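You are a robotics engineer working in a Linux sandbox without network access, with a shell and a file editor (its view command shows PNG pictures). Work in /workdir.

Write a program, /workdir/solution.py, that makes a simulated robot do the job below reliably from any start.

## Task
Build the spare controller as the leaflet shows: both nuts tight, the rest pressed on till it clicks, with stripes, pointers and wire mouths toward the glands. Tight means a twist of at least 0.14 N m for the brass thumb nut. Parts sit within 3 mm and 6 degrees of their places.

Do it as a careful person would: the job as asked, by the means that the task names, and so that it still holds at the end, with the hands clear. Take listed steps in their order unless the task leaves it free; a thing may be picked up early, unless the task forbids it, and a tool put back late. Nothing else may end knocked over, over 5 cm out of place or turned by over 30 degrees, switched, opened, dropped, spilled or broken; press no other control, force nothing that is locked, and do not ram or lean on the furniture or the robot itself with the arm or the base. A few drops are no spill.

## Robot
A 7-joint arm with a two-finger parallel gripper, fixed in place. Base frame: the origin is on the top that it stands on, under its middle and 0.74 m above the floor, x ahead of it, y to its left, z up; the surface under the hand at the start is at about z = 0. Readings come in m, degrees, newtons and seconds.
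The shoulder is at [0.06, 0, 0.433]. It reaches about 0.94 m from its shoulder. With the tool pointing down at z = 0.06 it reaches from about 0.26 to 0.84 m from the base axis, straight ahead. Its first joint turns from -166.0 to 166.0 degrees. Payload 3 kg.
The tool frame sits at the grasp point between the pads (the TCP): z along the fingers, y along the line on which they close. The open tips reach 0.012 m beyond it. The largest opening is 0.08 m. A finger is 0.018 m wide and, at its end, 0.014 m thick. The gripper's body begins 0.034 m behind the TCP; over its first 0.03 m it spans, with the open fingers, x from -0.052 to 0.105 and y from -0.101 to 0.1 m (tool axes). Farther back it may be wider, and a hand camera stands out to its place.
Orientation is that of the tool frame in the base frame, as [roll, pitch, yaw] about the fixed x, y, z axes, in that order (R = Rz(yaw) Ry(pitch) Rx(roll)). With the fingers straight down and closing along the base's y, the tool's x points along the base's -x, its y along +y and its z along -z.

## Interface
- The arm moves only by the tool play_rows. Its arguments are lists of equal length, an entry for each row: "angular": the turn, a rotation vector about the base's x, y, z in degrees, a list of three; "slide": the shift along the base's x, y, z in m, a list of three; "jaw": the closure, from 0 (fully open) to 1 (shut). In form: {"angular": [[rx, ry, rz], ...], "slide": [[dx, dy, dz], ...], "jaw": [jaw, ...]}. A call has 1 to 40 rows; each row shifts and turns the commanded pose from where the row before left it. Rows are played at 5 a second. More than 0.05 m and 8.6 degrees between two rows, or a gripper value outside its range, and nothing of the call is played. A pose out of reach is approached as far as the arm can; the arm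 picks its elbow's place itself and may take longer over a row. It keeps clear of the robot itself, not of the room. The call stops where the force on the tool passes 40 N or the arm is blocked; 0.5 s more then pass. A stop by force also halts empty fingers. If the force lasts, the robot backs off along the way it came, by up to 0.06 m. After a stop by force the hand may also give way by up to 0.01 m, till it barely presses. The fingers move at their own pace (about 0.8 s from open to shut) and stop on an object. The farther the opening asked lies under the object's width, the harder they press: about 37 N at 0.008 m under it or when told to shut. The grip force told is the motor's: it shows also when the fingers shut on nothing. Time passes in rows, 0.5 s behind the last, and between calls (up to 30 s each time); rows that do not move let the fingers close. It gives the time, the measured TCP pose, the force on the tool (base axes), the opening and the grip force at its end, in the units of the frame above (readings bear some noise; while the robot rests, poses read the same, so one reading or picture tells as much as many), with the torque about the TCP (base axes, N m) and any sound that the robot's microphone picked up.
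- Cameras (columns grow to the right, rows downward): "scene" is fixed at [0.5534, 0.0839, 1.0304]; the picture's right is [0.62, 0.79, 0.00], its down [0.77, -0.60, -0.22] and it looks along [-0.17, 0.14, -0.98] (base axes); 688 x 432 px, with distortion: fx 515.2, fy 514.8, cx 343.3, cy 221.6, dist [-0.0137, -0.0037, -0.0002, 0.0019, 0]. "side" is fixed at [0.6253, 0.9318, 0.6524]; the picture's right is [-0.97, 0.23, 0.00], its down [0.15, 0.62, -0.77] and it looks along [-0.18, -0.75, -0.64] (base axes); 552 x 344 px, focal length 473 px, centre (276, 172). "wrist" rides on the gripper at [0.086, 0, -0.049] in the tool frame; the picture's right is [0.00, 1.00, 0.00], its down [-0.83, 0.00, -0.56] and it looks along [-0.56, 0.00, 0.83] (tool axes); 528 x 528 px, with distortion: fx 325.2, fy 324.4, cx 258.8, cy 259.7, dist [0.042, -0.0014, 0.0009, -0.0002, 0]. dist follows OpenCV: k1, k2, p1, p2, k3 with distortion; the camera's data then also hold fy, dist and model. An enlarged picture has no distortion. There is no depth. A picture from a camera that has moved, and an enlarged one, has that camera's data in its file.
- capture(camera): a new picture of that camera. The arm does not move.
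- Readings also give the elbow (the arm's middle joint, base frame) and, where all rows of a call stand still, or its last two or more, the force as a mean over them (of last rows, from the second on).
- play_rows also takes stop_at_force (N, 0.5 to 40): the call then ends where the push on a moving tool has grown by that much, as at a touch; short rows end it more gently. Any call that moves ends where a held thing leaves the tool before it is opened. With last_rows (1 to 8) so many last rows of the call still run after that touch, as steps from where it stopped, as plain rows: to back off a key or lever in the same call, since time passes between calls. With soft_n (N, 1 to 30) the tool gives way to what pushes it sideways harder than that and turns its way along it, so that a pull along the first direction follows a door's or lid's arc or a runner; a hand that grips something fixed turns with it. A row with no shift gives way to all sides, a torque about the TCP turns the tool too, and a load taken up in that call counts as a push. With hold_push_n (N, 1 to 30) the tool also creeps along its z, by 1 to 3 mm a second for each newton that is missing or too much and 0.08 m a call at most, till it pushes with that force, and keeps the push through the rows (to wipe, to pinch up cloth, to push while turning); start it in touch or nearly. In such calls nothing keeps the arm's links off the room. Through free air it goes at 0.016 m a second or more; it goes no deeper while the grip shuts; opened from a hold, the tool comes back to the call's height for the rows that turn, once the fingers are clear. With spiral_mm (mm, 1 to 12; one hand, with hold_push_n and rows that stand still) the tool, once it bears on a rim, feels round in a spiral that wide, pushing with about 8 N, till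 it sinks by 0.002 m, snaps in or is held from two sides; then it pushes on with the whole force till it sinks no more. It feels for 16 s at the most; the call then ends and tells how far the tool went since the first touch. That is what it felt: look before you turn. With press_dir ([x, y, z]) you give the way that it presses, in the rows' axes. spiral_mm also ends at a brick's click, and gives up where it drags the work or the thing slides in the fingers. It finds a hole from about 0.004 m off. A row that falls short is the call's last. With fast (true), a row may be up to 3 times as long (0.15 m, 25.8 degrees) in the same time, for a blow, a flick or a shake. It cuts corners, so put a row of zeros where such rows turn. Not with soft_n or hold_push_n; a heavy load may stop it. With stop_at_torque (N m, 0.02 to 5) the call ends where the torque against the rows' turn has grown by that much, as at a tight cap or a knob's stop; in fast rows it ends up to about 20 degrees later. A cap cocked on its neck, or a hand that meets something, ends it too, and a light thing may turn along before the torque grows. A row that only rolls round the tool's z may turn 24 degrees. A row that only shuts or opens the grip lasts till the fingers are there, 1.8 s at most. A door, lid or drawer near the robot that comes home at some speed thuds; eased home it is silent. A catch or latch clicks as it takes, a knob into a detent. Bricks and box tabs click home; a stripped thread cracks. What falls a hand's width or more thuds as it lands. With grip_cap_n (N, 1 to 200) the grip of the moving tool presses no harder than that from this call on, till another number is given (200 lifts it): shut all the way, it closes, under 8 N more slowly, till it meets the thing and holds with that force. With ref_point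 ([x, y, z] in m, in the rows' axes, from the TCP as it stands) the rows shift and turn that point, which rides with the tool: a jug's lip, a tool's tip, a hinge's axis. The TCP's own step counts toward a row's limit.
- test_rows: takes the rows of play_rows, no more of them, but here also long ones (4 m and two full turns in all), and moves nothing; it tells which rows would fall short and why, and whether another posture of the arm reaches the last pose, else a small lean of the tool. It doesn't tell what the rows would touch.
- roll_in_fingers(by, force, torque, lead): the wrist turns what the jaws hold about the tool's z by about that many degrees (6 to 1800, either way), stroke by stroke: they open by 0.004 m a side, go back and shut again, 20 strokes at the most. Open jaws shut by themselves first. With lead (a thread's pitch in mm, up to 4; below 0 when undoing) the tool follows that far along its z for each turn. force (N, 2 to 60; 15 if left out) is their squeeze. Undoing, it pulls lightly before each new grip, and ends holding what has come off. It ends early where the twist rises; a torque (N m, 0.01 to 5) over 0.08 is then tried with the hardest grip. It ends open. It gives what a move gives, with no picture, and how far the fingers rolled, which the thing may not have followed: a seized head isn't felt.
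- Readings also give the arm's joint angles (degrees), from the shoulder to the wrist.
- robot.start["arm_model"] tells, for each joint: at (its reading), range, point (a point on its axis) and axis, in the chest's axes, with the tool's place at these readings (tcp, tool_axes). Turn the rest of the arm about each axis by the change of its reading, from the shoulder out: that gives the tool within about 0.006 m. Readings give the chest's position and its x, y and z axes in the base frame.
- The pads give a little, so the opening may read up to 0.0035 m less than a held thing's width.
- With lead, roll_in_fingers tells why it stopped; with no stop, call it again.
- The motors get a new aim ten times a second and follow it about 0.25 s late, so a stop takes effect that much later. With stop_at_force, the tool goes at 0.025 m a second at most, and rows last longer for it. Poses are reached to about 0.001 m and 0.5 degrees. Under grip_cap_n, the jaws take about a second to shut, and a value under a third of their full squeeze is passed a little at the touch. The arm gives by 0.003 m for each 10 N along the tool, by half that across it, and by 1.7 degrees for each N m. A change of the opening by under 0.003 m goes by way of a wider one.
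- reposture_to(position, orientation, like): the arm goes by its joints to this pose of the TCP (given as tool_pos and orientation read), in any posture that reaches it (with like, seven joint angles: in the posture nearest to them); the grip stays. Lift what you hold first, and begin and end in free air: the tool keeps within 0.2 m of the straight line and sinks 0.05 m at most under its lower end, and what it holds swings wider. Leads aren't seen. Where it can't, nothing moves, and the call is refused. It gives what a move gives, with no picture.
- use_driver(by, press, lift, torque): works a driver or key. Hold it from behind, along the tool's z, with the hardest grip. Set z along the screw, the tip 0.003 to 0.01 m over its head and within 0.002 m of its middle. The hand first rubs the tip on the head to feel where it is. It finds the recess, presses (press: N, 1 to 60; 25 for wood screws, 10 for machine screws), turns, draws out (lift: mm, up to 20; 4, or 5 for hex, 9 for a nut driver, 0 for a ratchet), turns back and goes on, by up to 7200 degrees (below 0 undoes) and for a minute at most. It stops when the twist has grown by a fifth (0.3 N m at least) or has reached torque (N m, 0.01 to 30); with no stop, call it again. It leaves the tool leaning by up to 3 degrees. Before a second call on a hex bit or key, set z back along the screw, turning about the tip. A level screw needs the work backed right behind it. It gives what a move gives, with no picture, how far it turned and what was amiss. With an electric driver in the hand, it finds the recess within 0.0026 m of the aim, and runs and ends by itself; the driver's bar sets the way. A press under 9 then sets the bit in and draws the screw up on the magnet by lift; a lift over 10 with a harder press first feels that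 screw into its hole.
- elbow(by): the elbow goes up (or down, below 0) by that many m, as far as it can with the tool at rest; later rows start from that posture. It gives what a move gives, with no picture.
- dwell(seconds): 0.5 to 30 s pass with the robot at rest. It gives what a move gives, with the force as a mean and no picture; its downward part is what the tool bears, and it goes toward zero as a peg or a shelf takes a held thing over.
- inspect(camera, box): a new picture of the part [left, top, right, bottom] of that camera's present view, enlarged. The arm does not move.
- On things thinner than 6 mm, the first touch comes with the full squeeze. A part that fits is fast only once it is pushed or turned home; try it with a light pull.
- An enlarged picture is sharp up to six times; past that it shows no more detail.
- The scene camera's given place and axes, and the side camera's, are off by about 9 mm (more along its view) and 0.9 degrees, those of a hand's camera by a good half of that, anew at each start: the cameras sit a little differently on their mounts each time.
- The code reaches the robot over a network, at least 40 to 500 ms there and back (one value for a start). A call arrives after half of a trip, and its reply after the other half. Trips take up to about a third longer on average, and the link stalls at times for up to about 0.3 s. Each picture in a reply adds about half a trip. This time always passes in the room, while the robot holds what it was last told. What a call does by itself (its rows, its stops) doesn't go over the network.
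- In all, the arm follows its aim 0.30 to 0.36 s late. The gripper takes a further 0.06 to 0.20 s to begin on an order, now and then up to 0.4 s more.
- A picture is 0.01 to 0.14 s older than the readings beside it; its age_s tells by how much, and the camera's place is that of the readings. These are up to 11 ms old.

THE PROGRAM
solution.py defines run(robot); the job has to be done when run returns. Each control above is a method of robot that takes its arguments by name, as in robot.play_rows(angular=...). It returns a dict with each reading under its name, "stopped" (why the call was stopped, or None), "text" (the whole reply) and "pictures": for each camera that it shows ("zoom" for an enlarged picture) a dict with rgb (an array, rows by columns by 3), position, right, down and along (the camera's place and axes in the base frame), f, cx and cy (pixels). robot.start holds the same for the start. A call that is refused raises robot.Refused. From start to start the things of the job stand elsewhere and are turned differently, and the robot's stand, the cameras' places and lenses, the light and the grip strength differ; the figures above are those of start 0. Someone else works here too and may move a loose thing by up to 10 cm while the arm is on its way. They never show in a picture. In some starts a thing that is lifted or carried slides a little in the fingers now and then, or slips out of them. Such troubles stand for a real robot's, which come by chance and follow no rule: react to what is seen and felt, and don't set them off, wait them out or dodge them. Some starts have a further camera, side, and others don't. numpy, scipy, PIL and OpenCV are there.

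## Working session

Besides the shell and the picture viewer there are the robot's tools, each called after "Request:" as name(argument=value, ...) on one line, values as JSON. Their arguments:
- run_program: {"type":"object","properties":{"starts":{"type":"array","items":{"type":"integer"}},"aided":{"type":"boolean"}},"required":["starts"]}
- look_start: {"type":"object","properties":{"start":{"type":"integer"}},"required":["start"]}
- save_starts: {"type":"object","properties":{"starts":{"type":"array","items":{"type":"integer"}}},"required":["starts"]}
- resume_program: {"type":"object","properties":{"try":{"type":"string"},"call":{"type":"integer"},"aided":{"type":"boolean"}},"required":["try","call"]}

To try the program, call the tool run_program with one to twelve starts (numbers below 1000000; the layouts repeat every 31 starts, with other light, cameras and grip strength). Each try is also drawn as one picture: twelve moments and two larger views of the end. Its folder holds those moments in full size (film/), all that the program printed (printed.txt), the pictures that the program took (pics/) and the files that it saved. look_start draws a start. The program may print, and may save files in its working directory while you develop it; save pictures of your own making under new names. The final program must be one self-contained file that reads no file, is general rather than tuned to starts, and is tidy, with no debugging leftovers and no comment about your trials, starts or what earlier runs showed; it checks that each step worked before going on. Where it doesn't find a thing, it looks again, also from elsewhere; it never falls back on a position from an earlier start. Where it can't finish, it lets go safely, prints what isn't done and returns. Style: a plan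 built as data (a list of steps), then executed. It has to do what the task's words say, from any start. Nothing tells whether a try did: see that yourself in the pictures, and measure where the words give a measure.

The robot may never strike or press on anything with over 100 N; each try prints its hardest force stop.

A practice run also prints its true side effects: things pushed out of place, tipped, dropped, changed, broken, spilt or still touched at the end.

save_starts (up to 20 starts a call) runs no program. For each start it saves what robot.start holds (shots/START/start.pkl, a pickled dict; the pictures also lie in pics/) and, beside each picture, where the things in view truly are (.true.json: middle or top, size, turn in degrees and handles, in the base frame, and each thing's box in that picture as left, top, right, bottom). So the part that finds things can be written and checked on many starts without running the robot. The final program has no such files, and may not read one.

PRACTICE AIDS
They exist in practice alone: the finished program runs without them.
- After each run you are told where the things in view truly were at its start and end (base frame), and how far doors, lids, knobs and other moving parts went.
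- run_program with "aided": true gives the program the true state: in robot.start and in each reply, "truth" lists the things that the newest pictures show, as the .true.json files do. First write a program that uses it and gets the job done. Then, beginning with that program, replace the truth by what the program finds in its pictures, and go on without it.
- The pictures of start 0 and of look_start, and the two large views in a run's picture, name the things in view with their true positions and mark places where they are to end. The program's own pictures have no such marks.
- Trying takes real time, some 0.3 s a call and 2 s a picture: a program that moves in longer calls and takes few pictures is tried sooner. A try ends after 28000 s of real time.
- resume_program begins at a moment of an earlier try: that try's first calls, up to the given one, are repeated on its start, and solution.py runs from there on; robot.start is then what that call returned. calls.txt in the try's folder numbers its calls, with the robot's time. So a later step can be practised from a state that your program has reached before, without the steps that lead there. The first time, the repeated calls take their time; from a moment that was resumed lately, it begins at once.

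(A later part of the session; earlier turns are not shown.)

Request:
run_program(starts=[133,134,135,136,137,138,139])

```text
start 133: the program ran to its end; ended at 1361 s after 631 calls; force stops 0; side effects: none; picture: runs/037_start133/film.png
truly, at the start (base frame, m): circuit board middle [0.2, 0.291, 0.013], turned -123.0 degrees; capacitor middle [0.433, 0.119, 0.011], turned -175.0 degrees; capacitor middle [0.613, 0.177, 0.011], turned 172.0 degrees; relay middle [0.617, 0.381, 0.016], turned 73.0 degrees; blade fuse middle [0.535, 0.165, 0.004], turned 20.0 degrees; two-way terminal plug middle [0.506, 0.187, 0.007], turned 14.0 degrees; three-way terminal plug middle [0.435, 0.398, 0.012], turned -1.0 degrees; four-way terminal plug middle [0.73, 0.129, 0.012], turned -85.0 degrees; control knob middle [0.332, 0.185, 0.009], turned 168.0 degrees; control knob middle [0.285, 0.096, 0.009], turned -13.0 degrees; brass thumb nut middle [0.383, 0.096, 0.01], turned 127.0 degrees; brass thumb nut middle [0.515, 0.039, 0.01], turned 131.0 degrees; leaflet middle [0.44, 0.54, 0.133], turned -2.0 degrees
truly, at the end (base frame, m): circuit board middle [0.411, 0.286, 0.029], turned 0.0 degrees; capacitor middle [0.375, 0.318, 0.04], turned 0.0 degrees; capacitor middle [0.407, 0.319, 0.04], turned 0.0 degrees; relay middle [0.359, 0.283, 0.035], turned -180.0 degrees; blade fuse middle [0.449, 0.286, 0.034], turned 0.0 degrees; two-way terminal plug middle [0.361, 0.25, 0.031], turned 1.0 degrees; three-way terminal plug middle [0.399, 0.25, 0.031], turned 0.0 degrees; four-way terminal plug middle [0.443, 0.25, 0.031], turned 0.0 degrees; control knob middle [0.477, 0.32, 0.035], turned -1.0 degrees; control knob middle [0.445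, 0.32, 0.035], turned 0.0 degrees; brass thumb nut middle [0.338, 0.321, 0.027], turned 93.0 degrees; brass thumb nut middle [0.482, 0.271, 0.027], turned 134.0 degrees; leaflet middle [0.44, 0.54, 0.133], turned -2.0 degrees
The controller is built.

start 134: the program ran to its end; ended at 1967 s after 817 calls; force stops 1, the hardest at 40 N; side effects: none; picture: runs/037_start134/film.png
truly, at the start (base frame, m): circuit board middle [0.777, 0.379, 0.013], turned -116.0 degrees; capacitor middle [0.3, 0.132, 0.011], turned -85.0 degrees; capacitor middle [0.306, -0.188, 0.011], turned -125.0 degrees; relay middle [0.399, 0.057, 0.009], turned -24.0 degrees; blade fuse middle [0.483, 0.367, 0.004], turned -153.0 degrees; two-way terminal plug middle [0.242, -0.063, 0.012], turned 19.0 degrees; three-way terminal plug middle [0.317, -0.124, 0.012], turned 10.0 degrees; four-way terminal plug middle [0.321, 0.067, 0.012], turned -41.0 degrees; control knob middle [0.816, 0.235, 0.009], turned -159.0 degrees; control knob middle [0.523, 0.231, 0.009], turned 73.0 degrees; brass thumb nut middle [0.711, 0.132, 0.01], turned 141.0 degrees; brass thumb nut middle [0.379, 0.127, 0.01], turned 106.0 degrees; long parts holder middle [0.421, -0.025, 0.007], turned -135.0 degrees; short parts holder middle [0.495, -0.071, 0.007], turned -135.0 degrees; leaflet middle [0.78, -0.053, 0.133], turned -137.0 degrees
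truly, at the end (base frame, m): circuit board middle [0.619, 0.146, 0.029], turned -135.0 degrees; capacitor middle [0.645, 0.125, 0.04], turned -135.0 degrees; capacitor middle [0.668, 0.148, 0.04], turned -135.0 degrees; relay middle [0.655, 0.184, 0.035], turned 45.0 degrees; blade fuse middle [0.592, 0.119, 0.033], turned 45.0 degrees; two-way terminal plug middle [0.629, 0.207, 0.031], turned -135.0 degrees; three-way terminal plug middle [0.602, 0.18, 0.032], turned -135.0 degrees; four-way terminal plug middle [0.571, 0.149, 0.031], turned -135.0 degrees; control knob middle [0.619, 0.098, 0.035], turned -136.0 degrees; control knob middle [0.596, 0.075, 0.035], turned -135.0 degrees; brass thumb nut middle [0.695, 0.17, 0.027], turned 164.0 degrees; brass thumb nut middle [0.558, 0.104, 0.027], turned 69.0 degrees; long parts holder middle [0.421, -0.025, 0.007], turned -135.0 degrees; short parts holder middle [0.495, -0.071, 0.007], turned -135.0 degrees
both capacitors: the capacitor isn't where it was expected
fuse: the fuse wasn't caught by the fingers
four-way plug: the 4-way plug has slipped out of the fingers
four-way plug: the 4-way plug isn't in its place
both knobs: the knob doesn't sit in its place
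both knobs: the knob doesn't sit in its place
The controller is built.

start 135: the program ran to its end; ended at 1535 s after 644 calls; force stops 0; side effects: none; picture: runs/037_start135/film.png
truly, at the start (base frame, m): circuit board middle [0.067, 0.293, 0.013], turned 30.0 degrees; capacitor middle [0.203, 0.402, 0.011], turned -178.0 degrees; capacitor middle [0.654, 0.51, 0.011], turned -170.0 degrees; relay middle [0.688, 0.458, 0.009], turned -139.0 degrees; blade fuse middle [0.556, 0.337, 0.008], turned 95.0 degrees; two-way terminal plug middle [0.252, 0.311, 0.02], turned 160.0 degrees; three-way terminal plug middle [0.264, 0.351, 0.02], turned 179.0 degrees; four-way terminal plug middle [0.583, 0.454, 0.012], turned -162.0 degrees; control knob middle [0.336, 0.221, 0.009], turned -176.0 degrees; control knob middle [0.019, 0.474, 0.009], turned 117.0 degrees; brass thumb nut middle [-0.003, 0.518, 0.01], turned -177.0 degrees; brass thumb nut middle [0.475, 0.073, 0.01], turned 67.0 degrees; leaflet middle [0.315, 0.584, 0.133], turned -2.0 degrees; short parts holder middle [0.55, 0.4, 0.007], turned 0.0 degrees
truly, at the end (base frame, m): circuit board middle [0.309, 0.334, 0.029], turned 0.0 degrees; capacitor middle [0.306, 0.367, 0.04], turned 0.0 degrees; capacitor middle [0.274, 0.367, 0.04], turned 0.0 degrees; relay middle [0.258, 0.332, 0.036], turned -180.0 degrees; blade fuse middle [0.347, 0.334, 0.033], turned 0.0 degrees; two-way terminal plug middle [0.259, 0.298, 0.032], turned 0.0 degrees; three-way terminal plug middle [0.297, 0.298, 0.031], turned 0.0 degrees; four-way terminal plug middle [0.342, 0.298, 0.031], turned 0.0 degrees; control knob middle [0.375, 0.368, 0.035], turned 1.0 degrees; control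 knob middle [0.343, 0.368, 0.035], turned 3.0 degrees; brass thumb nut middle [0.238, 0.371, 0.027], turned 148.0 degrees; brass thumb nut middle [0.382, 0.321, 0.027], turned 59.0 degrees; leaflet middle [0.315, 0.584, 0.133], turned -2.0 degrees
The controller is built.

start 136: the program ran to its end; ended at 1443 s after 634 calls; force stops 0; side effects: none; picture: runs/037_start136/film.png
truly, at the start (base frame, m): circuit board middle [0.107, 0.323, 0.013], turned -161.0 degrees; capacitor middle [0.335, 0.109, 0.011], turned 155.0 degrees; capacitor middle [0.44, 0.385, 0.029], turned 145.0 degrees; relay middle [0.459, 0.208, 0.009], turned -171.0 degrees; blade fuse middle [0.376, 0.323, 0.012], turned -150.0 degrees; two-way terminal plug middle [0.406, 0.217, 0.012], turned 84.0 degrees; three-way terminal plug middle [0.799, 0.269, 0.012], turned 21.0 degrees; four-way terminal plug middle [0.436, 0.281, 0.02], turned 0.0 degrees; control knob middle [0.297, 0.44, 0.009], turned 26.0 degrees; control knob middle [0.125, 0.438, 0.009], turned -127.0 degrees; brass thumb nut middle [0.488, 0.286, 0.01], turned -81.0 degrees; brass thumb nut middle [0.231, 0.396, 0.01], turned -124.0 degrees; long parts holder middle [0.62, 0.315, 0.007], turned 0.0 degrees; short parts holder middle [0.6, 0.4, 0.007], turned 0.0 degrees
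truly, at the end (base frame, m): circuit board middle [0.359, 0.334, 0.029], turned 0.0 degrees; capacitor middle [0.324, 0.367, 0.04], turned 0.0 degrees; capacitor middle [0.355, 0.367, 0.04], turned 0.0 degrees; relay middle [0.307, 0.332, 0.036], turned -180.0 degrees; blade fuse middle [0.398, 0.334, 0.034], turned 0.0 degrees; two-way terminal plug middle [0.309, 0.298, 0.031], turned 1.0 degrees; three-way terminal plug middle [0.348, 0.298, 0.031], turned 0.0 degrees; four-way terminal plug middle [0.392, 0.298, 0.031], turned 0.0 degrees; control knob middle [0.425, 0.368, 0.035], turned 0.0 degrees; control knob middle [0.393, 0.368, 0.035], turned 1.0 degrees; brass thumb nut middle [0.432, 0.321, 0.027], turned -128.0 degrees; brass thumb nut middle [0.288, 0.371, 0.027], turned -120.0 degrees; leaflet middle [0.234, 0.588, 0.133], turned -3.0 degrees; long parts holder middle [0.62, 0.315, 0.007], turned 0.0 degrees; short parts holder middle [0.599, 0.4, 0.007], turned 0.0 degrees
The controller is built.

start 137: the program ran to its end; ended at 1599 s after 700 calls; force stops 0; side effects: none; picture: runs/037_start137/film.png
truly, at the start (base frame, m): circuit board middle [0.702, 0.42, 0.013], turned 5.0 degrees; capacitor middle [0.632, 0.157, 0.02], turned 134.0 degrees; capacitor middle [0.368, 0.272, 0.011], turned 94.0 degrees; relay middle [0.578, 0.056, 0.009], turned -131.0 degrees; blade fuse middle [0.554, 0.038, 0.004], turned -39.0 degrees; two-way terminal plug middle [0.255, 0.141, 0.012], turned 102.0 degrees; three-way terminal plug middle [0.355, 0.18, 0.012], turned 31.0 degrees; four-way terminal plug middle [0.466, -0.125, 0.012], turned -139.0 degrees; control knob middle [0.428, 0.32, 0.009], turned 106.0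 degrees; control knob middle [0.861, 0.177, 0.009], turned 179.0 degrees; brass thumb nut middle [0.653, 0.113, 0.01], turned 82.0 degrees; brass thumb nut middle [0.569, -0.01, 0.01], turned 27.0 degrees; leaflet middle [0.727, -0.034, 0.133], turned -135.0 degrees; long parts holder middle [0.35, -0.025, 0.007], turned -135.0 degrees; short parts holder middle [0.424, -0.071, 0.007], turned -135.0 degrees
truly, at the end (base frame, m): circuit board middle [0.548, 0.146, 0.029], turned -135.0 degrees; capacitor middle [0.597, 0.148, 0.04], turned -135.0 degrees; capacitor middle [0.575, 0.126, 0.04], turned -135.0 degrees; relay middle [0.583, 0.184, 0.036], turned 45.0 degrees; blade fuse middle [0.521, 0.118, 0.034], turned 45.0 degrees; two-way terminal plug middle [0.558, 0.207, 0.032], turned -135.0 degrees; three-way terminal plug middle [0.531, 0.18, 0.031], turned -135.0 degrees; four-way terminal plug middle [0.5, 0.149, 0.031], turned -136.0 degrees; control knob middle [0.525, 0.075, 0.035], turned -135.0 degrees; control knob middle [0.861, 0.177, 0.009], turned 179.0 degrees; brass thumb nut middle [0.624, 0.17, 0.027], turned 68.0 degrees; brass thumb nut middle [0.487, 0.104, 0.027], turned -32.0 degrees; long parts holder middle [0.35, -0.025, 0.007], turned -135.0 degrees; short parts holder middle [0.424, -0.071, 0.007], turned -135.0 degrees; leaflet middle [0.727, -0.034, 0.133], turned -135.0 degrees
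board onto the studs: the circuit board has slipped out of the fingers
both knobs: the knob leaves the fingers no room
both knobs: the knob leaves the fingers no room
both knobs: the knob leaves the fingers no room
both knobs: the knob leaves the fingers no room
both knobs: the knob leaves the fingers no room
both knobs: the knob leaves the fingers no room
both knobs: the knob leaves the fingers no room
both knobs: the knob leaves the fingers no room
both knobs: the knob leaves the fingers no room
both knobs: the knob leaves the fingers no room
both knobs: the knob leaves the fingers no room
both knobs: the knob leaves the fingers no room
both knobs: the knob leaves the fingers no room
both knobs: the knob leaves the fingers no room
Not done: both knobs; last check

start 138: the program ran to its end; ended at 849 s after 467 calls; force stops 0; side effects: sc cap1 is still touched; picture: runs/037_start138/film.png
truly, at the start (base frame, m): circuit board middle [0.225, 0.091, 0.013], turned -40.0 degrees; capacitor middle [0.554, -0.247, 0.011], turned -77.0 degrees; capacitor middle [0.77, -0.095, 0.011], turned -42.0 degrees; relay middle [0.59, 0.03, 0.009], turned -176.0 degrees; blade fuse middle [0.797, -0.271, 0.004], turned 166.0 degrees; two-way terminal plug middle [0.481, -0.239, 0.012], turned 154.0 degrees; three-way terminal plug middle [0.31, -0.144, 0.012], turned 50.0 degrees; four-way terminal plug middle [0.506, -0.017, 0.02], turned -167.0 degrees; control knob middle [0.453, -0.11, 0.009], turned -64.0 degrees; control knob middle [0.373, -0.072, 0.009], turned 89.0 degrees; brass thumb nut middle [0.286, 0.175, 0.01], turned -158.0 degrees; brass thumb nut middle [0.497, -0.201, 0.01], turned 159.0 degrees; long parts holder middle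 [0.626, -0.18, 0.007], turned -45.0 degrees; short parts holder middle [0.706, -0.083, 0.007], turned -53.0 degrees
truly, at the end (base frame, m): circuit board middle [0.456, 0.018, 0.029], turned -45.0 degrees; capacitor middle [0.454, 0.066, 0.04], turned -45.0 degrees; capacitor middle [0.521, -0.223, 0.126], turned -142.0 degrees; relay middle [0.59, 0.03, 0.009], turned -176.0 degrees; blade fuse middle [0.797, -0.271, 0.004], turned 166.0 degrees; two-way terminal plug middle [0.481, -0.239, 0.012], turned 154.0 degrees; three-way terminal plug middle [0.31, -0.144, 0.012], turned 50.0 degrees; four-way terminal plug middle [0.378, -0.233, 0.012], turned 180.0 degrees; control knob middle [0.453, -0.11, 0.009], turned -64.0 degrees; control knob middle [0.373, -0.072, 0.009], turned 89.0 degrees; brass thumb nut middle [0.431, 0.094, 0.027], turned -126.0 degrees; brass thumb nut middle [0.497, -0.043, 0.027], turned 136.0 degrees; long parts holder middle [0.626, -0.18, 0.007], turned -45.0 degrees; short parts holder middle [0.706, -0.083, 0.007], turned -53.0 degrees; impeller middle [0.803, -0.357, 0.009], turned -13.0 degrees; pump casing middle [0.887, -0.293, 0.065], turned -45.0 degrees
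both capacitors: the arm can't get there
both capacitors: the arm can't get there
both capacitors: the arm can't get there
both capacitors: the arm can't get there
both capacitors: the arm can't get there
both capacitors: the arm can't get there
both capacitors: the arm can't get there
both capacitors: the arm can't get there
both capacitors: the arm can't get there
both capacitors: the arm can't get there
both capacitors: the arm can't get there
both capacitors: the arm can't get there
both capacitors: the arm can't get there
both capacitors: the arm can't get there
Not done: both capacitors; relay; fuse; two-way plug; three-way plug; four-way plug; both knobs; last check

start 139: the program ran to its end; ended at 1345 s after 616 calls; force stops 0; side effects: none; picture: runs/037_start139/film.png
truly, at the start (base frame, m): circuit board middle [0.659, 0.338, 0.013], turned -110.0 degrees; capacitor middle [0.648, 0.025, 0.011], turned -169.0 degrees; capacitor middle [0.444, 0.137, 0.011], turned 38.0 degrees; relay middle [0.384, -0.101, 0.009], turned -55.0 degrees; blade fuse middle [0.562, 0.126, 0.012], turned 32.0 degrees; two-way terminal plug middle [0.225, 0.042, 0.012], turned 40.0 degrees; three-way terminal plug middle [0.472, -0.242, 0.012], turned -67.0 degrees; four-way terminal plug middle [0.319, -0.072, 0.018], turned -122.0 degrees; control knob middle [0.5, 0.241, 0.009], turned -10.0 degrees; control knob middle [0.789, 0.173, 0.009], turned -180.0 degrees; brass thumb nut middle [0.27, 0.009, 0.01], turned 30.0 degrees; brass thumb nut middle [0.755, 0.233, 0.01], turned 179.0 degrees; long parts holder middle [0.331, -0.028, 0.007], turned -133.0 degrees; short parts holder middle [0.413, -0.13, 0.007], turned -127.0 degrees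; leaflet middle [0.724, -0.12, 0.133], turned -136.0 degrees
truly, at the end (base frame, m): circuit board middle [0.549, 0.074, 0.029], turned -135.0 degrees; capacitor middle [0.598, 0.077, 0.041], turned -135.0 degrees; capacitor middle [0.575, 0.054, 0.04], turned -135.0 degrees; relay middle [0.585, 0.112, 0.036], turned -135.0 degrees; blade fuse middle [0.522, 0.047, 0.033], turned 45.0 degrees; two-way terminal plug middle [0.559, 0.135, 0.031], turned -136.0 degrees; three-way terminal plug middle [0.532, 0.108, 0.031], turned -135.0 degrees; four-way terminal plug middle [0.501, 0.077, 0.031], turned -134.0 degrees; control knob middle [0.527, 0.003, 0.035], turned -136.0 degrees; control knob middle [0.549, 0.026, 0.035], turned -135.0 degrees; brass thumb nut middle [0.487, 0.033, 0.027], turned -18.0 degrees; brass thumb nut middle [0.624, 0.1, 0.027], turned 126.0 degrees; long parts holder middle [0.331, -0.028, 0.007], turned -133.0 degrees; short parts holder middle [0.412, -0.129, 0.007], turned -127.0 degrees; leaflet middle [0.724, -0.12, 0.133], turned -136.0 degrees
The controller is built.
```

View /workdir/runs/037_start137/film.png

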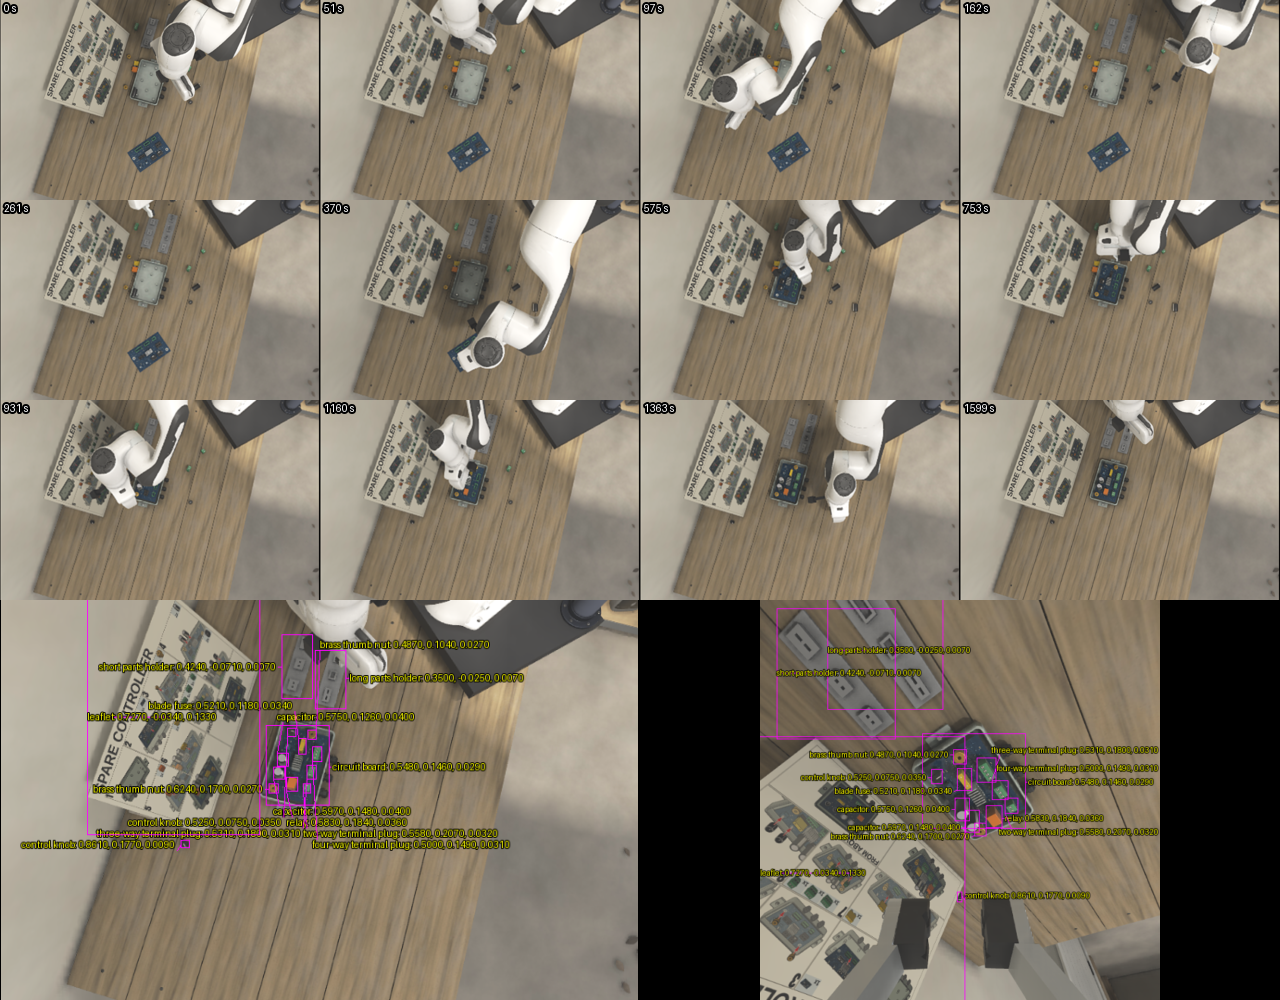

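View /workdir/runs/037_start138/film.png

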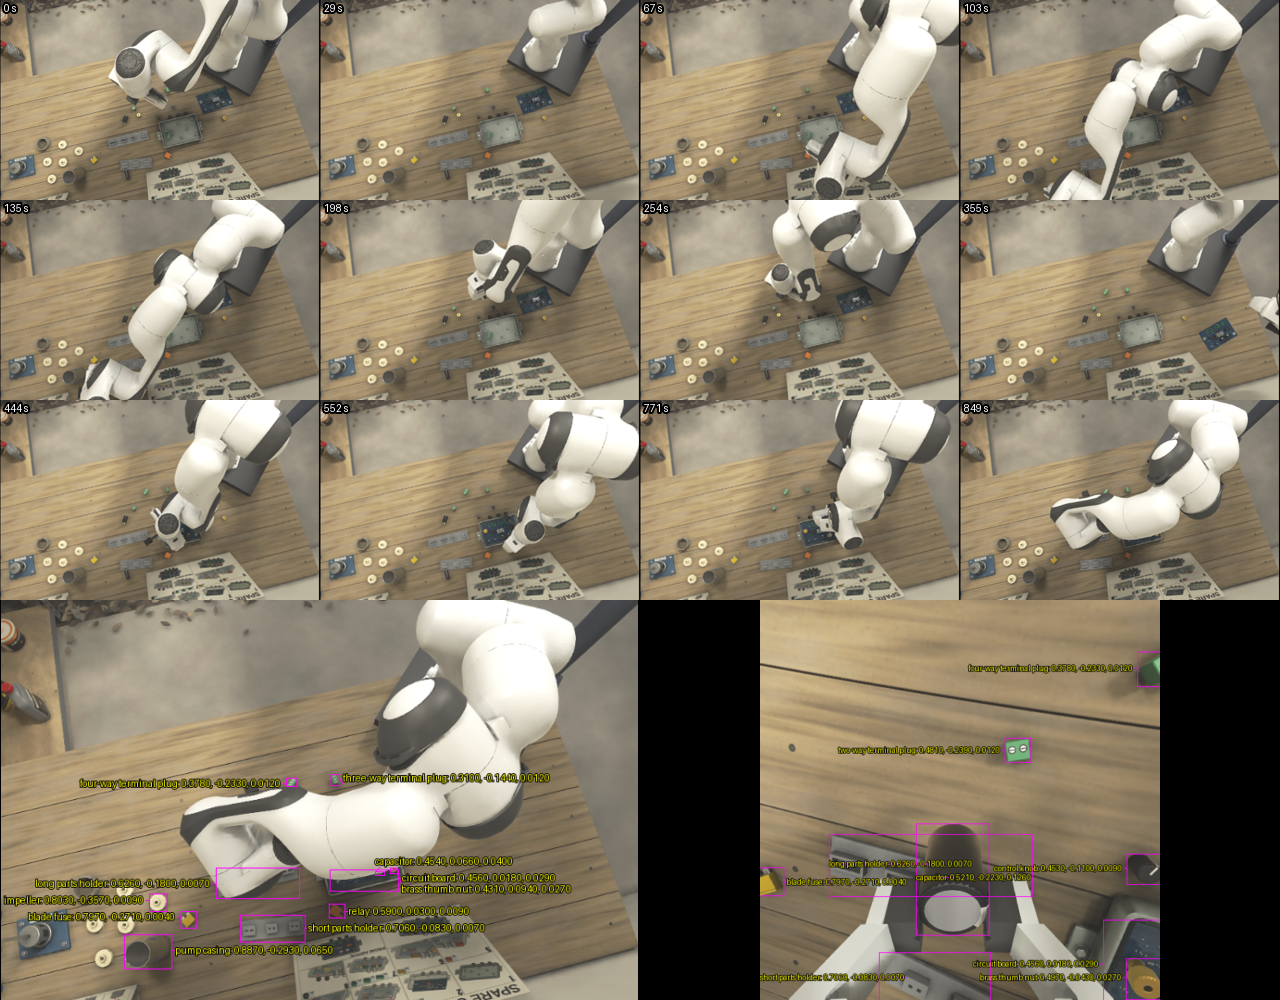

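```bash
cd /workdir; wc -l src/*; ls runs/037_start137 runs/037_start138; tail -60 runs/037_start138/calls.txt | cut -c1-220; cat res mk; cat dev/hook.py
```

```text
   218 src/01_geom.py
   126 src/02_models.py
   178 src/03_view.py
    68 src/04_world.py
    72 src/05_kinematics.py
   157 src/06_arm.py
   360 src/07_colour.py
   366 src/08_scene.py
   348 src/09_grasps.py
   267 src/10_skills.py
   151 src/11_plan.py
  2311 total
runs/037_start137:
calls.txt
film
film.png
pics
printed.txt
solution.py

runs/037_start138:
calls.txt
film
film.png
pics
printed.txt
solution.py
361 777.8 s play_rows
362 783.9 s play_rows
363 785.5 s play_rows
364 787.3 s play_rows
365 787.4 s inspect
366 790.4 s play_rows
367 791.3 s reposture_to
368 794.4 s play_rows
369 795.3 s play_rows
370 796.4 s play_rows
371 797.4 s play_rows
372 798.3 s play_rows
373 799.4 s play_rows
374 800.4 s play_rows
375 801.4 s play_rows
376 802.6 s play_rows
377 803.5 s play_rows
378 804.6 s play_rows
379 805.9 s play_rows
380 806.9 s play_rows
381 807.9 s play_rows
382 809.1 s play_rows
383 810.1 s play_rows
384 811.0 s play_rows
385 812.2 s play_rows
386 813.2 s play_rows
387 814.2 s play_rows
388 815.4 s play_rows
389 816.3 s play_rows
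390 817.3 s play_rows
391 818.5 s play_rows
392 819.5 s play_rows
393 820.6 s play_rows
394 821.7 s play_rows
395 822.7 s play_rows
396 823.7 s play_rows
397 824.9 s play_rows
398 825.9 s play_rows
399 826.9 s play_rows
400 828.1 s play_rows
401 829.1 s play_rows
402 830.1 s play_rows
403 831.2 s play_rows
404 832.2 s play_rows
405 833.2 s play_rows
406 834.4 s play_rows
407 835.4 s play_rows
408 836.4 s play_rows
409 837.6 s play_rows
410 838.6 s play_rows
411 839.5 s play_rows
412 840.7 s play_rows
413 841.7 s play_rows
414 842.7 s play_rows
415 843.9 s play_rows
416 844.9 s play_rows
417 845.9 s play_rows
418 847.1 s play_rows
419 848.1 s play_rows
420 849.1 s play_rows
#!/usr/bin/env python3
# res RUN [title-prefix [steps]] : list states or build solution.py to resume at one
import sys,glob,pickle,subprocess,base64,zlib
d=glob.glob(f'/workdir/runs/{sys.argv[1]}*')[0]; S=pickle.load(open(d+'/states.pkl','rb'))
if len(sys.argv)<3: print({n:s['title'] for n,s in S.items()}); sys.exit()
n=[n for n,s in S.items() if s['title'].startswith(sys.argv[2])][0]
open('/tmp/res.py','w').write(f"import base64,zlib\nRESUME=pickle.loads(zlib.decompress(base64.b64decode({base64.b64encode(zlib.compress(pickle.dumps(S[n])))!r})))\n"+(f"ONLY=[{sys.argv[3]}]\n" if len(sys.argv)>3 else ''))
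subprocess.run(['./mk','dev/hook.py','/tmp/res.py']+sys.argv[4:],cwd='/workdir'); print('resume',d.split('/')[-1],'call',n)
#!/bin/sh
cat src/*.py "$@" > solution.py


# ======== development only
import pickle,time,os,traceback,resource
np.set_printoptions(precision=2,suppress=True,linewidth=200)
LOG=[]; TRUTH={}; STATES={}; FULL=[]; RESUME=None; ONLY=None; LIMIT=3000; SAVED={}
NAMES={'capacitor':'capac','relay':'relay','fuse':'blade fuse','2-way plug':'two-way','3-way plug':'three-way','4-way plug':'four-way','knob':'control knob','thumb nut':'thumb nut','circuit board':'circuit b','short holder':'short parts','long holder':'long parts'}
KINDS={k.name:k for k in (CASE,BOARD,SHORT_HOLDER,LONG_HOLDER,LEAFLET,PLATE,*PARTS)}
BORING=('t','tool_pos','orientation','contact_force','ft_torque','gripper_width','grasp_force','joint angles','elbow','chest position','chest axes','stops so far',"joints allow a turn about the tool's z of",'mean force')
class Enough(Exception): pass
class Spy:
    def __init__(s,r): s.r=r; s.start=r.start; s.Refused=r.Refused; s.n=0; s.truth=[]; s.t=0; s.tag=''; s.t0=r.start.get('t',0)
    def __getattr__(s,name):
        f=getattr(s.r,name)
        def call(**k):
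            if s.t-s.t0>LIMIT: raise Enough()
            s.n+=1
            try: r=f(**k)
            except s.Refused as e: say('REFUSED',name,str(e)[:150]); raise
            s.t=r.get('t',s.t)
            if name in('capture','inspect'):
                s.truth=r.get('truth') or []
                for t in s.truth:
                    if 'centre' in t: TRUTH[t['name'],tuple(np.round(t['centre'],2))]=t
                p=dict(list(r['pictures'].values())[0]); del p['rgb']; L=JOB.arm.load
                LOG.append(pickle.dumps(dict(n=s.n,pic=p,tool=pose_of(r) if 'tool_pos' in r else None,truth=s.truth,w=r.get('gripper_width'),load=L and (L.kind.name,L.pose),tag='/'.join(STACK),things=[(t.kind.name,t.pose) for t in JOB.scene.things])))
            else:
                o={a:b for a,b in k.items() if a not in('slide','angular','jaw','position','orientation','like')}; P=pose_of(r)
                FULL.append(f"{s.n} {s.t:.0f} {'/'.join(STACK[-2:])} {name if name!='play_rows' else len(k['jaw'])} {o or ''} {np.round(P[:3,3],1)} t{angle(-P[:3,2],Z):.0f} F{r['contact_force']} w{r['gripper_width']*1000:.1f} "+' | '.join(l for l in r['text'].split('\n') if l.split(':')[0] not in BORING)+f" ## J{np.round(r['joint angles']).astype(int).tolist()} T{r.get('ft_torque')} g{r.get('grasp_force')}")
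            return r
        return call
def say(*a): _print(f'[{SPY.n} {SPY.t:.0f}]',*a,flush=True); FULL.append('>> '+' '.join(map(str,a)))
def note(*a): FULL.append('>> '+' '.join(map(str,a)))
_print=print; print=say
def versus(kind,pose):
    T=[t for t in SPY.truth if NAMES.get(kind.name,'??') in t['name'] and 'centre' in t]
    if not T or pose is None: return ''
    c=apply(pose,kind.shape.middle); t=min(T,key=lambda t:np.linalg.norm(np.array(t['centre'])*1000-c))
    dy=(heading(pose[:3,0])-t['yaw']+180)%360-180; dy=0 if not kind.alike else (dy+90)%180-90 if kind.alike==180 else dy
    return f"err {(c-np.array(t['centre'])*1000).round(1)} yaw {dy:.0f} tilt {angle(pose[:3,2],Z):.0f}/{t['tilt']}"
STACK=[]
def wrap(owner,name,after=None,stack=False):
    f=owner[name] if isinstance(owner,dict) else getattr(owner,name)
    def g(*a,**k):
        if stack: STACK.append(name)
        try: r=f(*a,**k)
        finally:
            if stack: STACK.pop()
        if after: after(r,*a,**k)
        return r
    if isinstance(owner,dict): owner[name]=g
    else: setattr(owner,name,g)
def dump():
    scene=JOB.scene
    pickle.dump(dict(log=[pickle.loads(l) for l in LOG],truth=list(TRUTH.values()),nominal=scene.arm.mount,mount=scene.mount,wood=scene.wood,things=STATES[min(STATES)]['things'] if STATES else [(t.kind.name,t.pose,t.seat) for t in scene.things],start={k:v for k,v in SPY.start.items() if k!='pictures'},last=state('end')),open('log.pkl','wb'))
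    pickle.dump(STATES,open('states.pkl','wb')); open('full.txt','w').write('\n'.join(FULL)+'\n')
def state(title):
    S=JOB.scene; B=S.bench
    if B: return dict(title=title,things=[(t.kind.name,t.pose,t.seat) for t in S.things],mount=S.mount,nominal=JOB.arm.mount,wood=S.wood,heights=B.heights[::5,::5].copy(),bare=np.packbits(B.bare),top=np.packbits(B.top),aim=JOB.arm.aim,jaw=JOB.arm.jaw,start=START)
def restore(st):
    S=JOB.scene; S.things=[]
    for n,p,l in st['things']: S.add(KINDS[n],p).seat=l if isinstance(l,np.ndarray) else None
    S.case=S.of(CASE)[0]; S.mount=st['mount']; JOB.arm.mount=st['nominal']; S.wood=st['wood']; JOB.arm.jaw=st['jaw']
    B=S.bench=Bench.__new__(Bench); rows,columns=np.indices(np.array(Terrain.CELLS)//5); B.places=np.dstack([columns+.5,rows+.5,0*rows])*5+np.r_[Terrain.CORNER,0]
    B.heights=cv2.resize(np.int16(st['heights']),Terrain.CELLS[::-1],interpolation=cv2.INTER_NEAREST); B.bare,B.top=(np.unpackbits(st[k]).reshape(rows.shape)>0 for k in('bare','top'))
for n in 'drag come_down pick examine swivel let_go set_down enter press_in press_with_tips sits screw recover withdraw'.split(): wrap(Job,n,stack=True)
for n in 'go study restudy confirm survey survey_site'.split(): wrap(Scene,n,stack=True)
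wrap(Arm,'relax',stack=True)
wrap(Arm,'settle',lambda r,s,g,**k: note('settled',twist_between(g,s.pose).round(2)),True)
wrap(globals(),'calibrate',lambda r,p,v,n: note('calibrate',round(r[2],3),twist_between(n,r[1]).round(1),round(heading(r[0][:3,0]),1)))
wrap(globals(),'find_loose',lambda r,k,*a: note('flat',k.name,round(r[1],2),versus(k,r[0])))
LAST={}
wrap(globals(),'likeness',lambda r,*a: LAST.__setitem__('like',r))
wrap(globals(),'fit_edges',lambda r,*a,**k: LAST.__setitem__('fit',r))
wrap(globals(),'find_part',lambda r,*a,**k: LAST.__setitem__('part',r and round(r[0].support,2)))
def studied(r,s,place,paint): note('study',paint,place.round(),r and f"{r.kind.name} {r.centre.round()} t{angle(r.pose[:3,2],Z):.0f} {versus(r.kind,r.pose)} like {LAST['like'][paint]:.2f}",'sup',LAST.pop('part',None))
wrap(Scene,'study',studied)
def conf(f):
    def g(s,t):
        p=t.pose
        try: f(s,t)
        finally: note('confirm',t.kind.name,twist_between(p,LAST['fit'][0]).round(1),round(LAST['fit'][1].mean(),2),round(LAST['like'][t.kind.paint],2),versus(t.kind,t.pose))
    return g
Scene.confirm=conf(Scene.confirm)
def held(r,s):
    h=s.arm.load; k=h.kind; note('hold',k.name,'moved',twist_between(h.pose@shift(k.centre),r[0]@shift(k.centre)).round(1),round(r[1],2),f'lean {Hold(k,r[0]).lean:.0f}',versus(k,s.arm.pose@r[0]))
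wrap(Scene,'measure_hold',held)
wrap(globals(),'fit_seated',lambda r,k,seat,v,o: (note if r[1] and in_seat(k,r[0],seat) else say)('seated',k.name,len(v),r[1],twist_between(seat,r[0]).round(1),round(LAST['fit'][1].mean(),2),round(LAST['like'][k.paint],2),versus(k,r[0]),'click' if JOB.arm.clicked else ''))
wrap(Job,'enter',lambda r,s,seat,w: (note if r else say)('enter',s.arm.load.kind.name,r,twist_between(seat@inverse(s.arm.load.pose),s.arm.pose).round(1)))
def gf(r,s,t,*a): note('grasp',t.kind.name,t.centre.round(),f'{r.cost:.1f}',r.cost<np.inf and f"lean {r.hold.lean:.0f} w {r.hold.width:.0f} bite {r.hold.bite:.1f} spare {r.spare} {'ROUGH' if r.hold.rough else ''}")
wrap(Planner,'grasp_for',gf)
wrap(Planner,'next_move',lambda r,*a: note('move',r[0]))
wrap(Scene,'take_stock',lambda r,s: say('stock lacking',[k.name for k in s.lacking()],resource.getrusage(0).ru_maxrss//1000,'MB'))
def perf(f):
    def g(s,st):
        global RESUME
        if RESUME:
            if st.title!=RESUME['title']: return True
            restore(RESUME); RESUME=None
        if ONLY and ONLY[0]<=0: return True
        if ONLY: ONLY[0]-=1
        if s.scene.bench: STATES[SPY.n]=state(st.title)
        note('STEP',st.title,f'{SPY.t:.0f}'); r=f(s,st); dump(); return r
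    return g
Job.perform=perf(Job.perform)
_init=Job.__init__
def init(s,robot):
    global JOB; JOB=s; _init(s,robot)
Job.__init__=init
_run=run
def run(robot):
    global SPY,START
    SPY=Spy(robot); START={k:v for k,v in robot.start.items() if k not in('pictures','truth')}; t0=time.time(); c0=time.process_time()
    if RESUME:
        START=RESUME['start']; SPY.start={**robot.start,'arm_model':START['arm_model'],'chest position':START['chest position'],'pictures':{'wrist':START['lens']}}
    else: START['lens']={**robot.start['pictures']['wrist'],'rgb':np.zeros((528,528,0))}
    try: _run(SPY)
    except Enough: say('TIME LIMIT')
    except Exception: say(traceback.format_exc()[-1200:])
    finally: say('end',len(LOG),'pictures',round(time.time()-t0),'s real',round(time.process_time()-c0),'s cpu',resource.getrusage(0).ru_maxrss//1000,'MB'); dump()
```

```bash
cd /workdir; cat src/04_world.py src/05_kinematics.py src/06_arm.py
```

```text
# ---------------------------------------------------------------- the hand and the room

TIP = 12.3  # how far the fingers reach beyond the TCP
SIDEWAYS = np.eye(4)[:, [1, 2, 0, 3]]  # draws an outline in y and z along x
FINGER = Shape([block(0, 7, 18, 14, -6, TIP, "any"),
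                Solid([(0, -36), (26, -36), (26, -23), (14, -6), (0, -6)], -10.5, 10.5, "any", SIDEWAYS)], 4)
PALM = Shape([block(0, 0, 48, 202, -50, -34, "any"), block(0, 0, 64, 204, -110, -46, "any"),
              block(-42, 0, 24, 30, -86, -48, "any"), post(0, 0, 110, -240, -110, "any", 8),
              Solid([(60, -72), (98, -47), (115, -70), (80, -100), (30, -100)][::-1], -25, 25, "any", FRONT)], 14)


def hull_points(shape):
    return np.r_[shape.corners, shape.edges.points, shape.skin(1.3 * shape.spacing).points]


FINGER_POINTS, PALM_POINTS = hull_points(FINGER), hull_points(PALM)


def finger_points(opening):
    one = FINGER_POINTS + Y * opening / 2
    return np.r_[one, one * (1, -1, 1)]


def carried(poses, points):
    """The points under each pose of a batch."""
    poses = np.asarray(poses, np.float32)
    return (poses[..., :3, :] @ np.float32(np.c_[points, np.ones(len(points))].T)).swapaxes(-1, -2)


def hand_points(opening):
    return np.r_[PALM_POINTS, finger_points(opening)]


class Terrain:
    """The heights of placed solids over the table, in cells of 1 mm."""

    CORNER, CELLS = (-400, -1100), (2200, 1550)

    def __init__(self, placed, ground=0):
        self.heights = np.zeros(self.CELLS, np.int16)  # in tenths of a mm
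        outlines = [apply(pose, solid.corners) for solids, pose in placed for solid in solids]
        for corners in sorted(outlines, key=lambda corners: corners[:, 2].max()):
            hull = cv2.convexHull(np.round(16 * (corners[:, :2] - self.CORNER)).astype(np.int32))
            cv2.fillConvexPoly(self.heights, hull, 10 * float(corners[:, 2].max()), shift=4)
        np.maximum(self.heights, 10 * np.int16(ground), out=self.heights)

    def under(self, points, margin):
        """The least heights at these places that keep that margin from everything."""
        columns, rows = (np.clip(points[..., k] - (self.CORNER[k] - 0.5), 0, self.CELLS[1 - k] - 1).astype(np.int32)
                         for k in (0, 1))
        if not rows.size:
            return np.zeros(rows.shape)
        top, left = max(0, rows.min() - margin), max(0, columns.min() - margin)
        window = self.heights[top:rows.max() + margin + 1, left:columns.max() + margin + 1]
        form = cv2.getStructuringElement(cv2.MORPH_ELLIPSE if margin < 7 else cv2.MORPH_RECT, (2 * margin + 1,) * 2)
        heights = cv2.dilate(window, form).take((rows - top) * window.shape[1] + columns - left) * np.float32(0.1)
        return heights + np.where((heights > 0) | (margin >= 7), np.float32(margin), np.float32(0.8))

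    def depth(self, points, margin):
        """How deep each set of points comes within that margin of anything; 0 if it stays clear."""
        return np.maximum(0, (self.under(points, margin) - points[..., 2]).max(-1))

    def sunk(self, poses, points, margin):
        """That depth for the same points under each pose of a batch."""
        batches = np.array_split(poses, 1 + len(poses) // 200)
        return np.concatenate([self.depth(carried(some, points), margin) for some in batches])


# ---------------------------------------------------------------- kinematics

def pose_of(reading):
    pose = shift(1000 * np.asarray(reading["tool_pos"]))
    pose[:3, :3] = Rotation.from_euler("xyz", reading["orientation"], degrees=True).as_matrix()
    return pose


def pointing_down(camera_side, tilt=0.0):
    """The tool with its camera toward that heading and raised by the tilt."""
    return turn(Z * camera_side) @ turn(X * 180) @ turn(Y * tilt)


class Kinematics:
    """The arm's joints and tool poses, for whole batches at a time."""

    SPARE = np.array([6, 6, 6, 4, 6, 9, 10])  # kept from the ends of each joint's range

    def __init__(self, start):
        model, chest = start["arm_model"], 1000 * np.asarray(start["chest position"])
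        self.rest = np.asarray(model["at"], float)
        self.low, self.high = np.asarray(model["range"], float).T + [self.SPARE, -self.SPARE]
        self.points = np.c_[1000 * np.asarray(model["point"]) + chest, np.ones(7)]
        self.axes = np.c_[unit(np.asarray(model["axis"], float)), np.zeros(7)]
        self.screws = np.zeros((7, 4, 4))  # how each joint's turn begins to move what lies beyond it
        for screw, point, axis in zip(self.screws, self.points[:, :3], self.axes[:, :3]):
            screw[:3] = np.c_[np.cross(np.eye(3), axis), np.cross(point, axis)]
        self.tool = shift(1000 * np.asarray(model["tcp"]) + chest)
        self.tool[:3, :3] = Rotation.from_matrix(np.transpose(model["tool_axes"])).as_matrix()

    def forward(self, joints):
        """The tool's poses, and a point on and the way of each joint's axis."""
        by = np.radians(joints - self.rest)[..., None, None]
        chain = np.eye(4) + np.sin(by) * self.screws + (1 - np.cos(by)) * (self.screws @ self.screws)
        for joint in range(1, 7):
            chain[:, joint] = chain[:, joint - 1] @ chain[:, joint]
        lines = chain @ np.stack([self.points, self.axes], 2)
        return chain[:, -1] @ self.tool, lines[..., :3, 0], lines[..., :3, 1]

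    def follow(self, goals, joints, rounds=25):
        """Joints for the goals, found from those given, and whether each goal is reached."""
        goals, joints = np.asarray(goals), np.array(joints, float)
        upright = np.array([0, 0, 0.05, 0, 0.015, 0, 0])
        for _ in range(rounds):
            tools, points, axes = self.forward(joints)
            turns = Rotation.from_matrix(goals[:, :3, :3] @ tools[:, :3, :3].transpose(0, 2, 1))
            errors = np.c_[goals[:, :3, 3] - tools[:, :3, 3], 5 * turns.as_rotvec(degrees=True)]
            slopes = np.concatenate([np.radians(np.cross(axes, tools[:, None, :3, 3] - points)), 5 * axes], 2)
            excess = joints - np.clip(joints, self.low, self.high)
            stiffness = upright ** 2 + 4.0 * (excess != 0) + 1e-3 + 2e-5 * (errors ** 2).sum(1, keepdims=True)
            normal = slopes @ slopes.transpose(0, 2, 1) + stiffness[:, None] * np.eye(7)
            pull = slopes @ errors[..., None] - (upright ** 2 * joints + 4.0 * excess)[..., None]
            step = np.linalg.solve(normal, pull)[..., 0]
            joints += step * np.minimum(1, 25 / np.abs(step).max(1, keepdims=True, initial=1e-9))
            if np.abs(step).max(initial=0) < 0.05:
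                break
        return joints, (np.linalg.norm(errors, axis=1) < 1.0) & (np.abs(excess).max(1) < 2)

    def solve(self, goals):
        """A plain posture for each goal, and its strain (infinite if out of reach)."""
        goals = np.asarray(goals)
        bearing = heading(goals[:, :3, 3].T)
        seeds = np.tile([0.0, 35, 0, 115, 0, 30, 0], (len(goals), 1))
        middle = (self.low[6] + self.high[6]) / 2
        seeds[:, 0] = bearing
        seeds[:, 6] = (bearing - heading(goals[:, :3, 0].T) - middle) % 360 - 180 + middle
        joints, reached = self.follow(goals, seeds)
        room = np.minimum(joints - self.low, self.high - joints)
        strain = np.maximum(0, 1 - room / 12).sum(1) + np.abs(joints[:, 2]) / 10 + np.abs(joints[:, 4]) / 90
        return joints, np.where(reached & (np.abs(joints[:, 2]) < 40), strain, np.inf)


# ---------------------------------------------------------------- moving

class Trouble(Exception):
    """Something went otherwise than planned; place is where to look for the thing concerned."""

    def __init__(self, what, place=None):
        super().__init__(what)
        self.place = place


class Unreachable(Trouble):
    """The hand can't be brought to a pose."""


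class Arm:
    """The robot's controls, in mm and poses. Its load is the Hold on what it carries, if anything."""

    TUCKED = np.array([0, -17, 0, 152, 0, 45, 0])  # a posture high over the middle of the table
    TUCKS = np.array([0, 1, 1, 1, 1, 1, 0])
    STILL = np.zeros((1, 6))

    def __init__(self, robot):
        self.robot, self.kinematics, self.load, self.clicked = robot, Kinematics(robot.start), None, False
        self.aim, self.jaw, self.lens = pose_of(robot.start), 0.0, robot.start["pictures"]["wrist"]
        self.note(robot.start)
        self.mount = inverse(self.pose) @ camera_pose(self.lens)

    def note(self, reply):
        """Take in a reply's readings; tell why the call was stopped, if it was."""
        self.pose, self.joints = pose_of(reply), np.asarray(reply["joint angles"], float)
        self.opening, self.force = 1000 * reply["gripper_width"], np.asarray(reply["contact_force"], float)
        self.torque = np.asarray(reply["ft_torque"], float)
        self.stopped = reply["stopped"] or ("out of reach" if "out of reach" in reply["text"] else "")
        for sound in re.findall("snap|click|pop", " ".join(re.findall("heard.*", reply["text"]))):
            self.clicked = sound != "pop"
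        if self.stopped or np.greater(gap(self.aim, self.pose), (6, 3)).any() and np.linalg.norm(self.force) < 6:
            self.aim = self.pose
        if self.load and self.opening < 3:
            kind, self.load = self.load.kind, None
            raise Trouble(f"the {kind.name} has slipped out of the fingers")
        return self.stopped

    def play(self, twists, **options):
        """Play rows; tell whether they ran to their end."""
        twists = np.asarray(twists, float)
        for rows in np.array_split(twists, np.ceil(len(twists) / 40)):
            self.aim = functools.reduce(nudged, rows, self.aim)
            if self.note(self.robot.play_rows(angular=rows[:, 3:].tolist(), slide=(rows[:, :3] / 1000).tolist(),
                                              jaw=[self.jaw] * len(rows), **options)):
                return False
        return True

    def glide(self, *goals, step=47.0, bend=8.3, rest=0, **options):
        """Move straight through the goals, by that many mm and degrees a row at most, then rest some rows."""
        twists = []
        for start, goal in zip((self.aim, *goals), goals):
            distance, turned = gap(start, goal)
            count = int(np.ceil(max(distance / step, turned / bend, 1)))
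            twists += [twist_between(start, goal) / count] * count
        return self.play(np.r_[twists, self.STILL.repeat(rest, 0)], **options)

    def rise(self, by, **options):
        return self.glide(shift(0, 0, by) @ self.aim, **options)

    def roll(self, by, opening, force=200, **options):
        """Set the fingers, then turn the hand quickly about the vertical; tell whether it got all the way."""
        self.jaw, count = 1 - opening / 80, int(abs(by) / 24.5) + 1
        return self.play(np.r_[self.STILL, [np.r_[0, 0, 0, Z * by / count]] * count], fast=True, grip_cap_n=force, **options)

    def settle(self, goal):
        """Make up for what the hand falls beside a goal nearby; later moves keep that allowance."""
        for _ in range(2):
            error = twist_between(self.pose, goal)
            if np.linalg.norm(error[:2]) < 0.8 and abs(error[2]) < 1.5 and np.linalg.norm(error[3:]) < 0.7:
                break
            if not self.glide(nudged(self.aim, 0.6 * error), step=10, bend=3, rest=1):
                raise Trouble("the hand can't get to its place")
        self.aim = nudged(self.pose, twist_between(self.pose, goal) * min(1, 1.5 / (gap(self.pose, goal)[0] + 1e-6)))

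    def feel(self, goal, force, step):
        """Move to a goal or until something is touched; tell how far above the goal the hand ends."""
        self.glide(goal, step=step, bend=2, rest=1, stop_at_force=force)
        return self.pose[2, 3] - goal[2, 3]

    def relax(self):
        """Take the pressure off what the hand bears on."""
        for _ in range(3):
            if np.linalg.norm(self.force) > 3:
                self.glide(shift(self.force / 3.2) @ self.aim, step=3, rest=2)

    def grip(self, opening, force=200):
        self.jaw = float(np.clip(1 - opening / 80, 0, 1))
        self.play(self.STILL, grip_cap_n=force)

    def points(self):
        """Points all over the hand and its load."""
        load = [apply(self.load.pose, self.load.kind.shape.edges.points[::6])] if self.load else []
        return np.concatenate([hand_points(self.opening), *load])

    def in_view(self):
        """The fingers and the load, placed in the tool's frame."""
        fingers = [(FINGER, turn(Z * side) @ shift(0, self.opening / 2, 0)) for side in (0, 180)]
        return fingers + ([(self.load.kind.shape, self.load.pose)] if self.load else [])

    def plain_posture(self):
        """The plain posture for the hand's present pose, or the present one if there is none like it."""
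        (joints,), (strain,) = self.kinematics.solve([self.pose])
        return joints if strain < np.inf and abs(joints[6] - self.joints[6]) < 150 else self.joints

    def sweep(self, corners):
        """The tool's poses, about a row apart, along a path through these postures."""
        legs = [np.linspace(a, b, 2 + int(np.abs(b - a).max() / 0.7))[1:] for a, b in zip(corners, corners[1:])]
        poses = self.kinematics.forward(np.concatenate([[corners[0]], *legs]))[0]
        turns = Rotation.from_matrix(poses[1:, :3, :3] @ poses[:-1, :3, :3].transpose(0, 2, 1)).magnitude()
        rows = np.maximum(np.linalg.norm(np.diff(poses[:, :3, 3], axis=0), axis=1) / 36, np.degrees(turns) / 6.8)
        return poses[np.r_[False, np.diff(np.floor(np.r_[0, np.cumsum(rows)])) > 0]]

    def route(self, goal, terrain):
        """The clearest way to a goal, from the direct one to those with the hand lifted or the arm tucked up at the ends."""
        ends, points, routes = (self.plain_posture(), self.kinematics.solve([goal])[0][0]), self.points(), []
        lifted = self.kinematics.follow(shift(0, 0, 130) @ [self.pose, goal], ends)[0]
        detours = [[(share, end + share * self.TUCKS * (self.TUCKED - end)) for share in (0, 0.08, 0.2, 0.45, 0.7, 1)]
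                   + [(0.5, high)] for end, high in zip(ends, lifted)]
        for (cost, first), (more, last) in sorted(itertools.product(*detours), key=lambda pair: pair[0][0] + pair[1][0]):
            poses = np.r_[[self.pose], self.sweep([ends[0], first, last, ends[1]]), [goal]]
            depths = terrain.sunk(poses, points, 10)
            routes.append((depths[1:].sum() + cost + more, poses[1:], depths))
            if not depths[1:].any():
                break
        _, poses, depths = min(routes, key=lambda route: route[0])
        if depths.max() > max(depths[0], depths[-1]) + 40:
            raise Unreachable("the hand has no clear way")
        return poses

    def straighten(self, terrain):
        """Go back to the plain posture where the arm has drifted from it and the hand has room to sway."""
        joints = self.plain_posture()
        if np.abs(joints - self.joints).max() > 25 or self.stopped:
            depths = terrain.sunk(np.r_[[self.pose], self.sweep([self.joints, joints])], self.points(), 10)
            if depths.max() < depths[0] + 8:
                angles = Rotation.from_matrix(self.aim[:3, :3]).as_euler("xyz", degrees=True)
                with contextlib.suppress(self.robot.Refused):
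                    self.note(self.robot.reposture_to(position=(self.aim[:3, 3] / 1000).tolist(),
                                                      orientation=angles.tolist(), like=joints.tolist()))

    def travel(self, goal, terrain, slack):
        """Go through free air to a goal, or to within that many mm of it."""
        for _ in range(3):
            self.glide(*self.route(goal, terrain), rest=2)
            if "force" in self.stopped:
                raise Trouble("the hand met something on its way")
            self.straighten(terrain)
            if np.less(gap(self.pose, goal), (slack, slack / 2)).all():
                return
        raise Unreachable("the arm can't get there")
```

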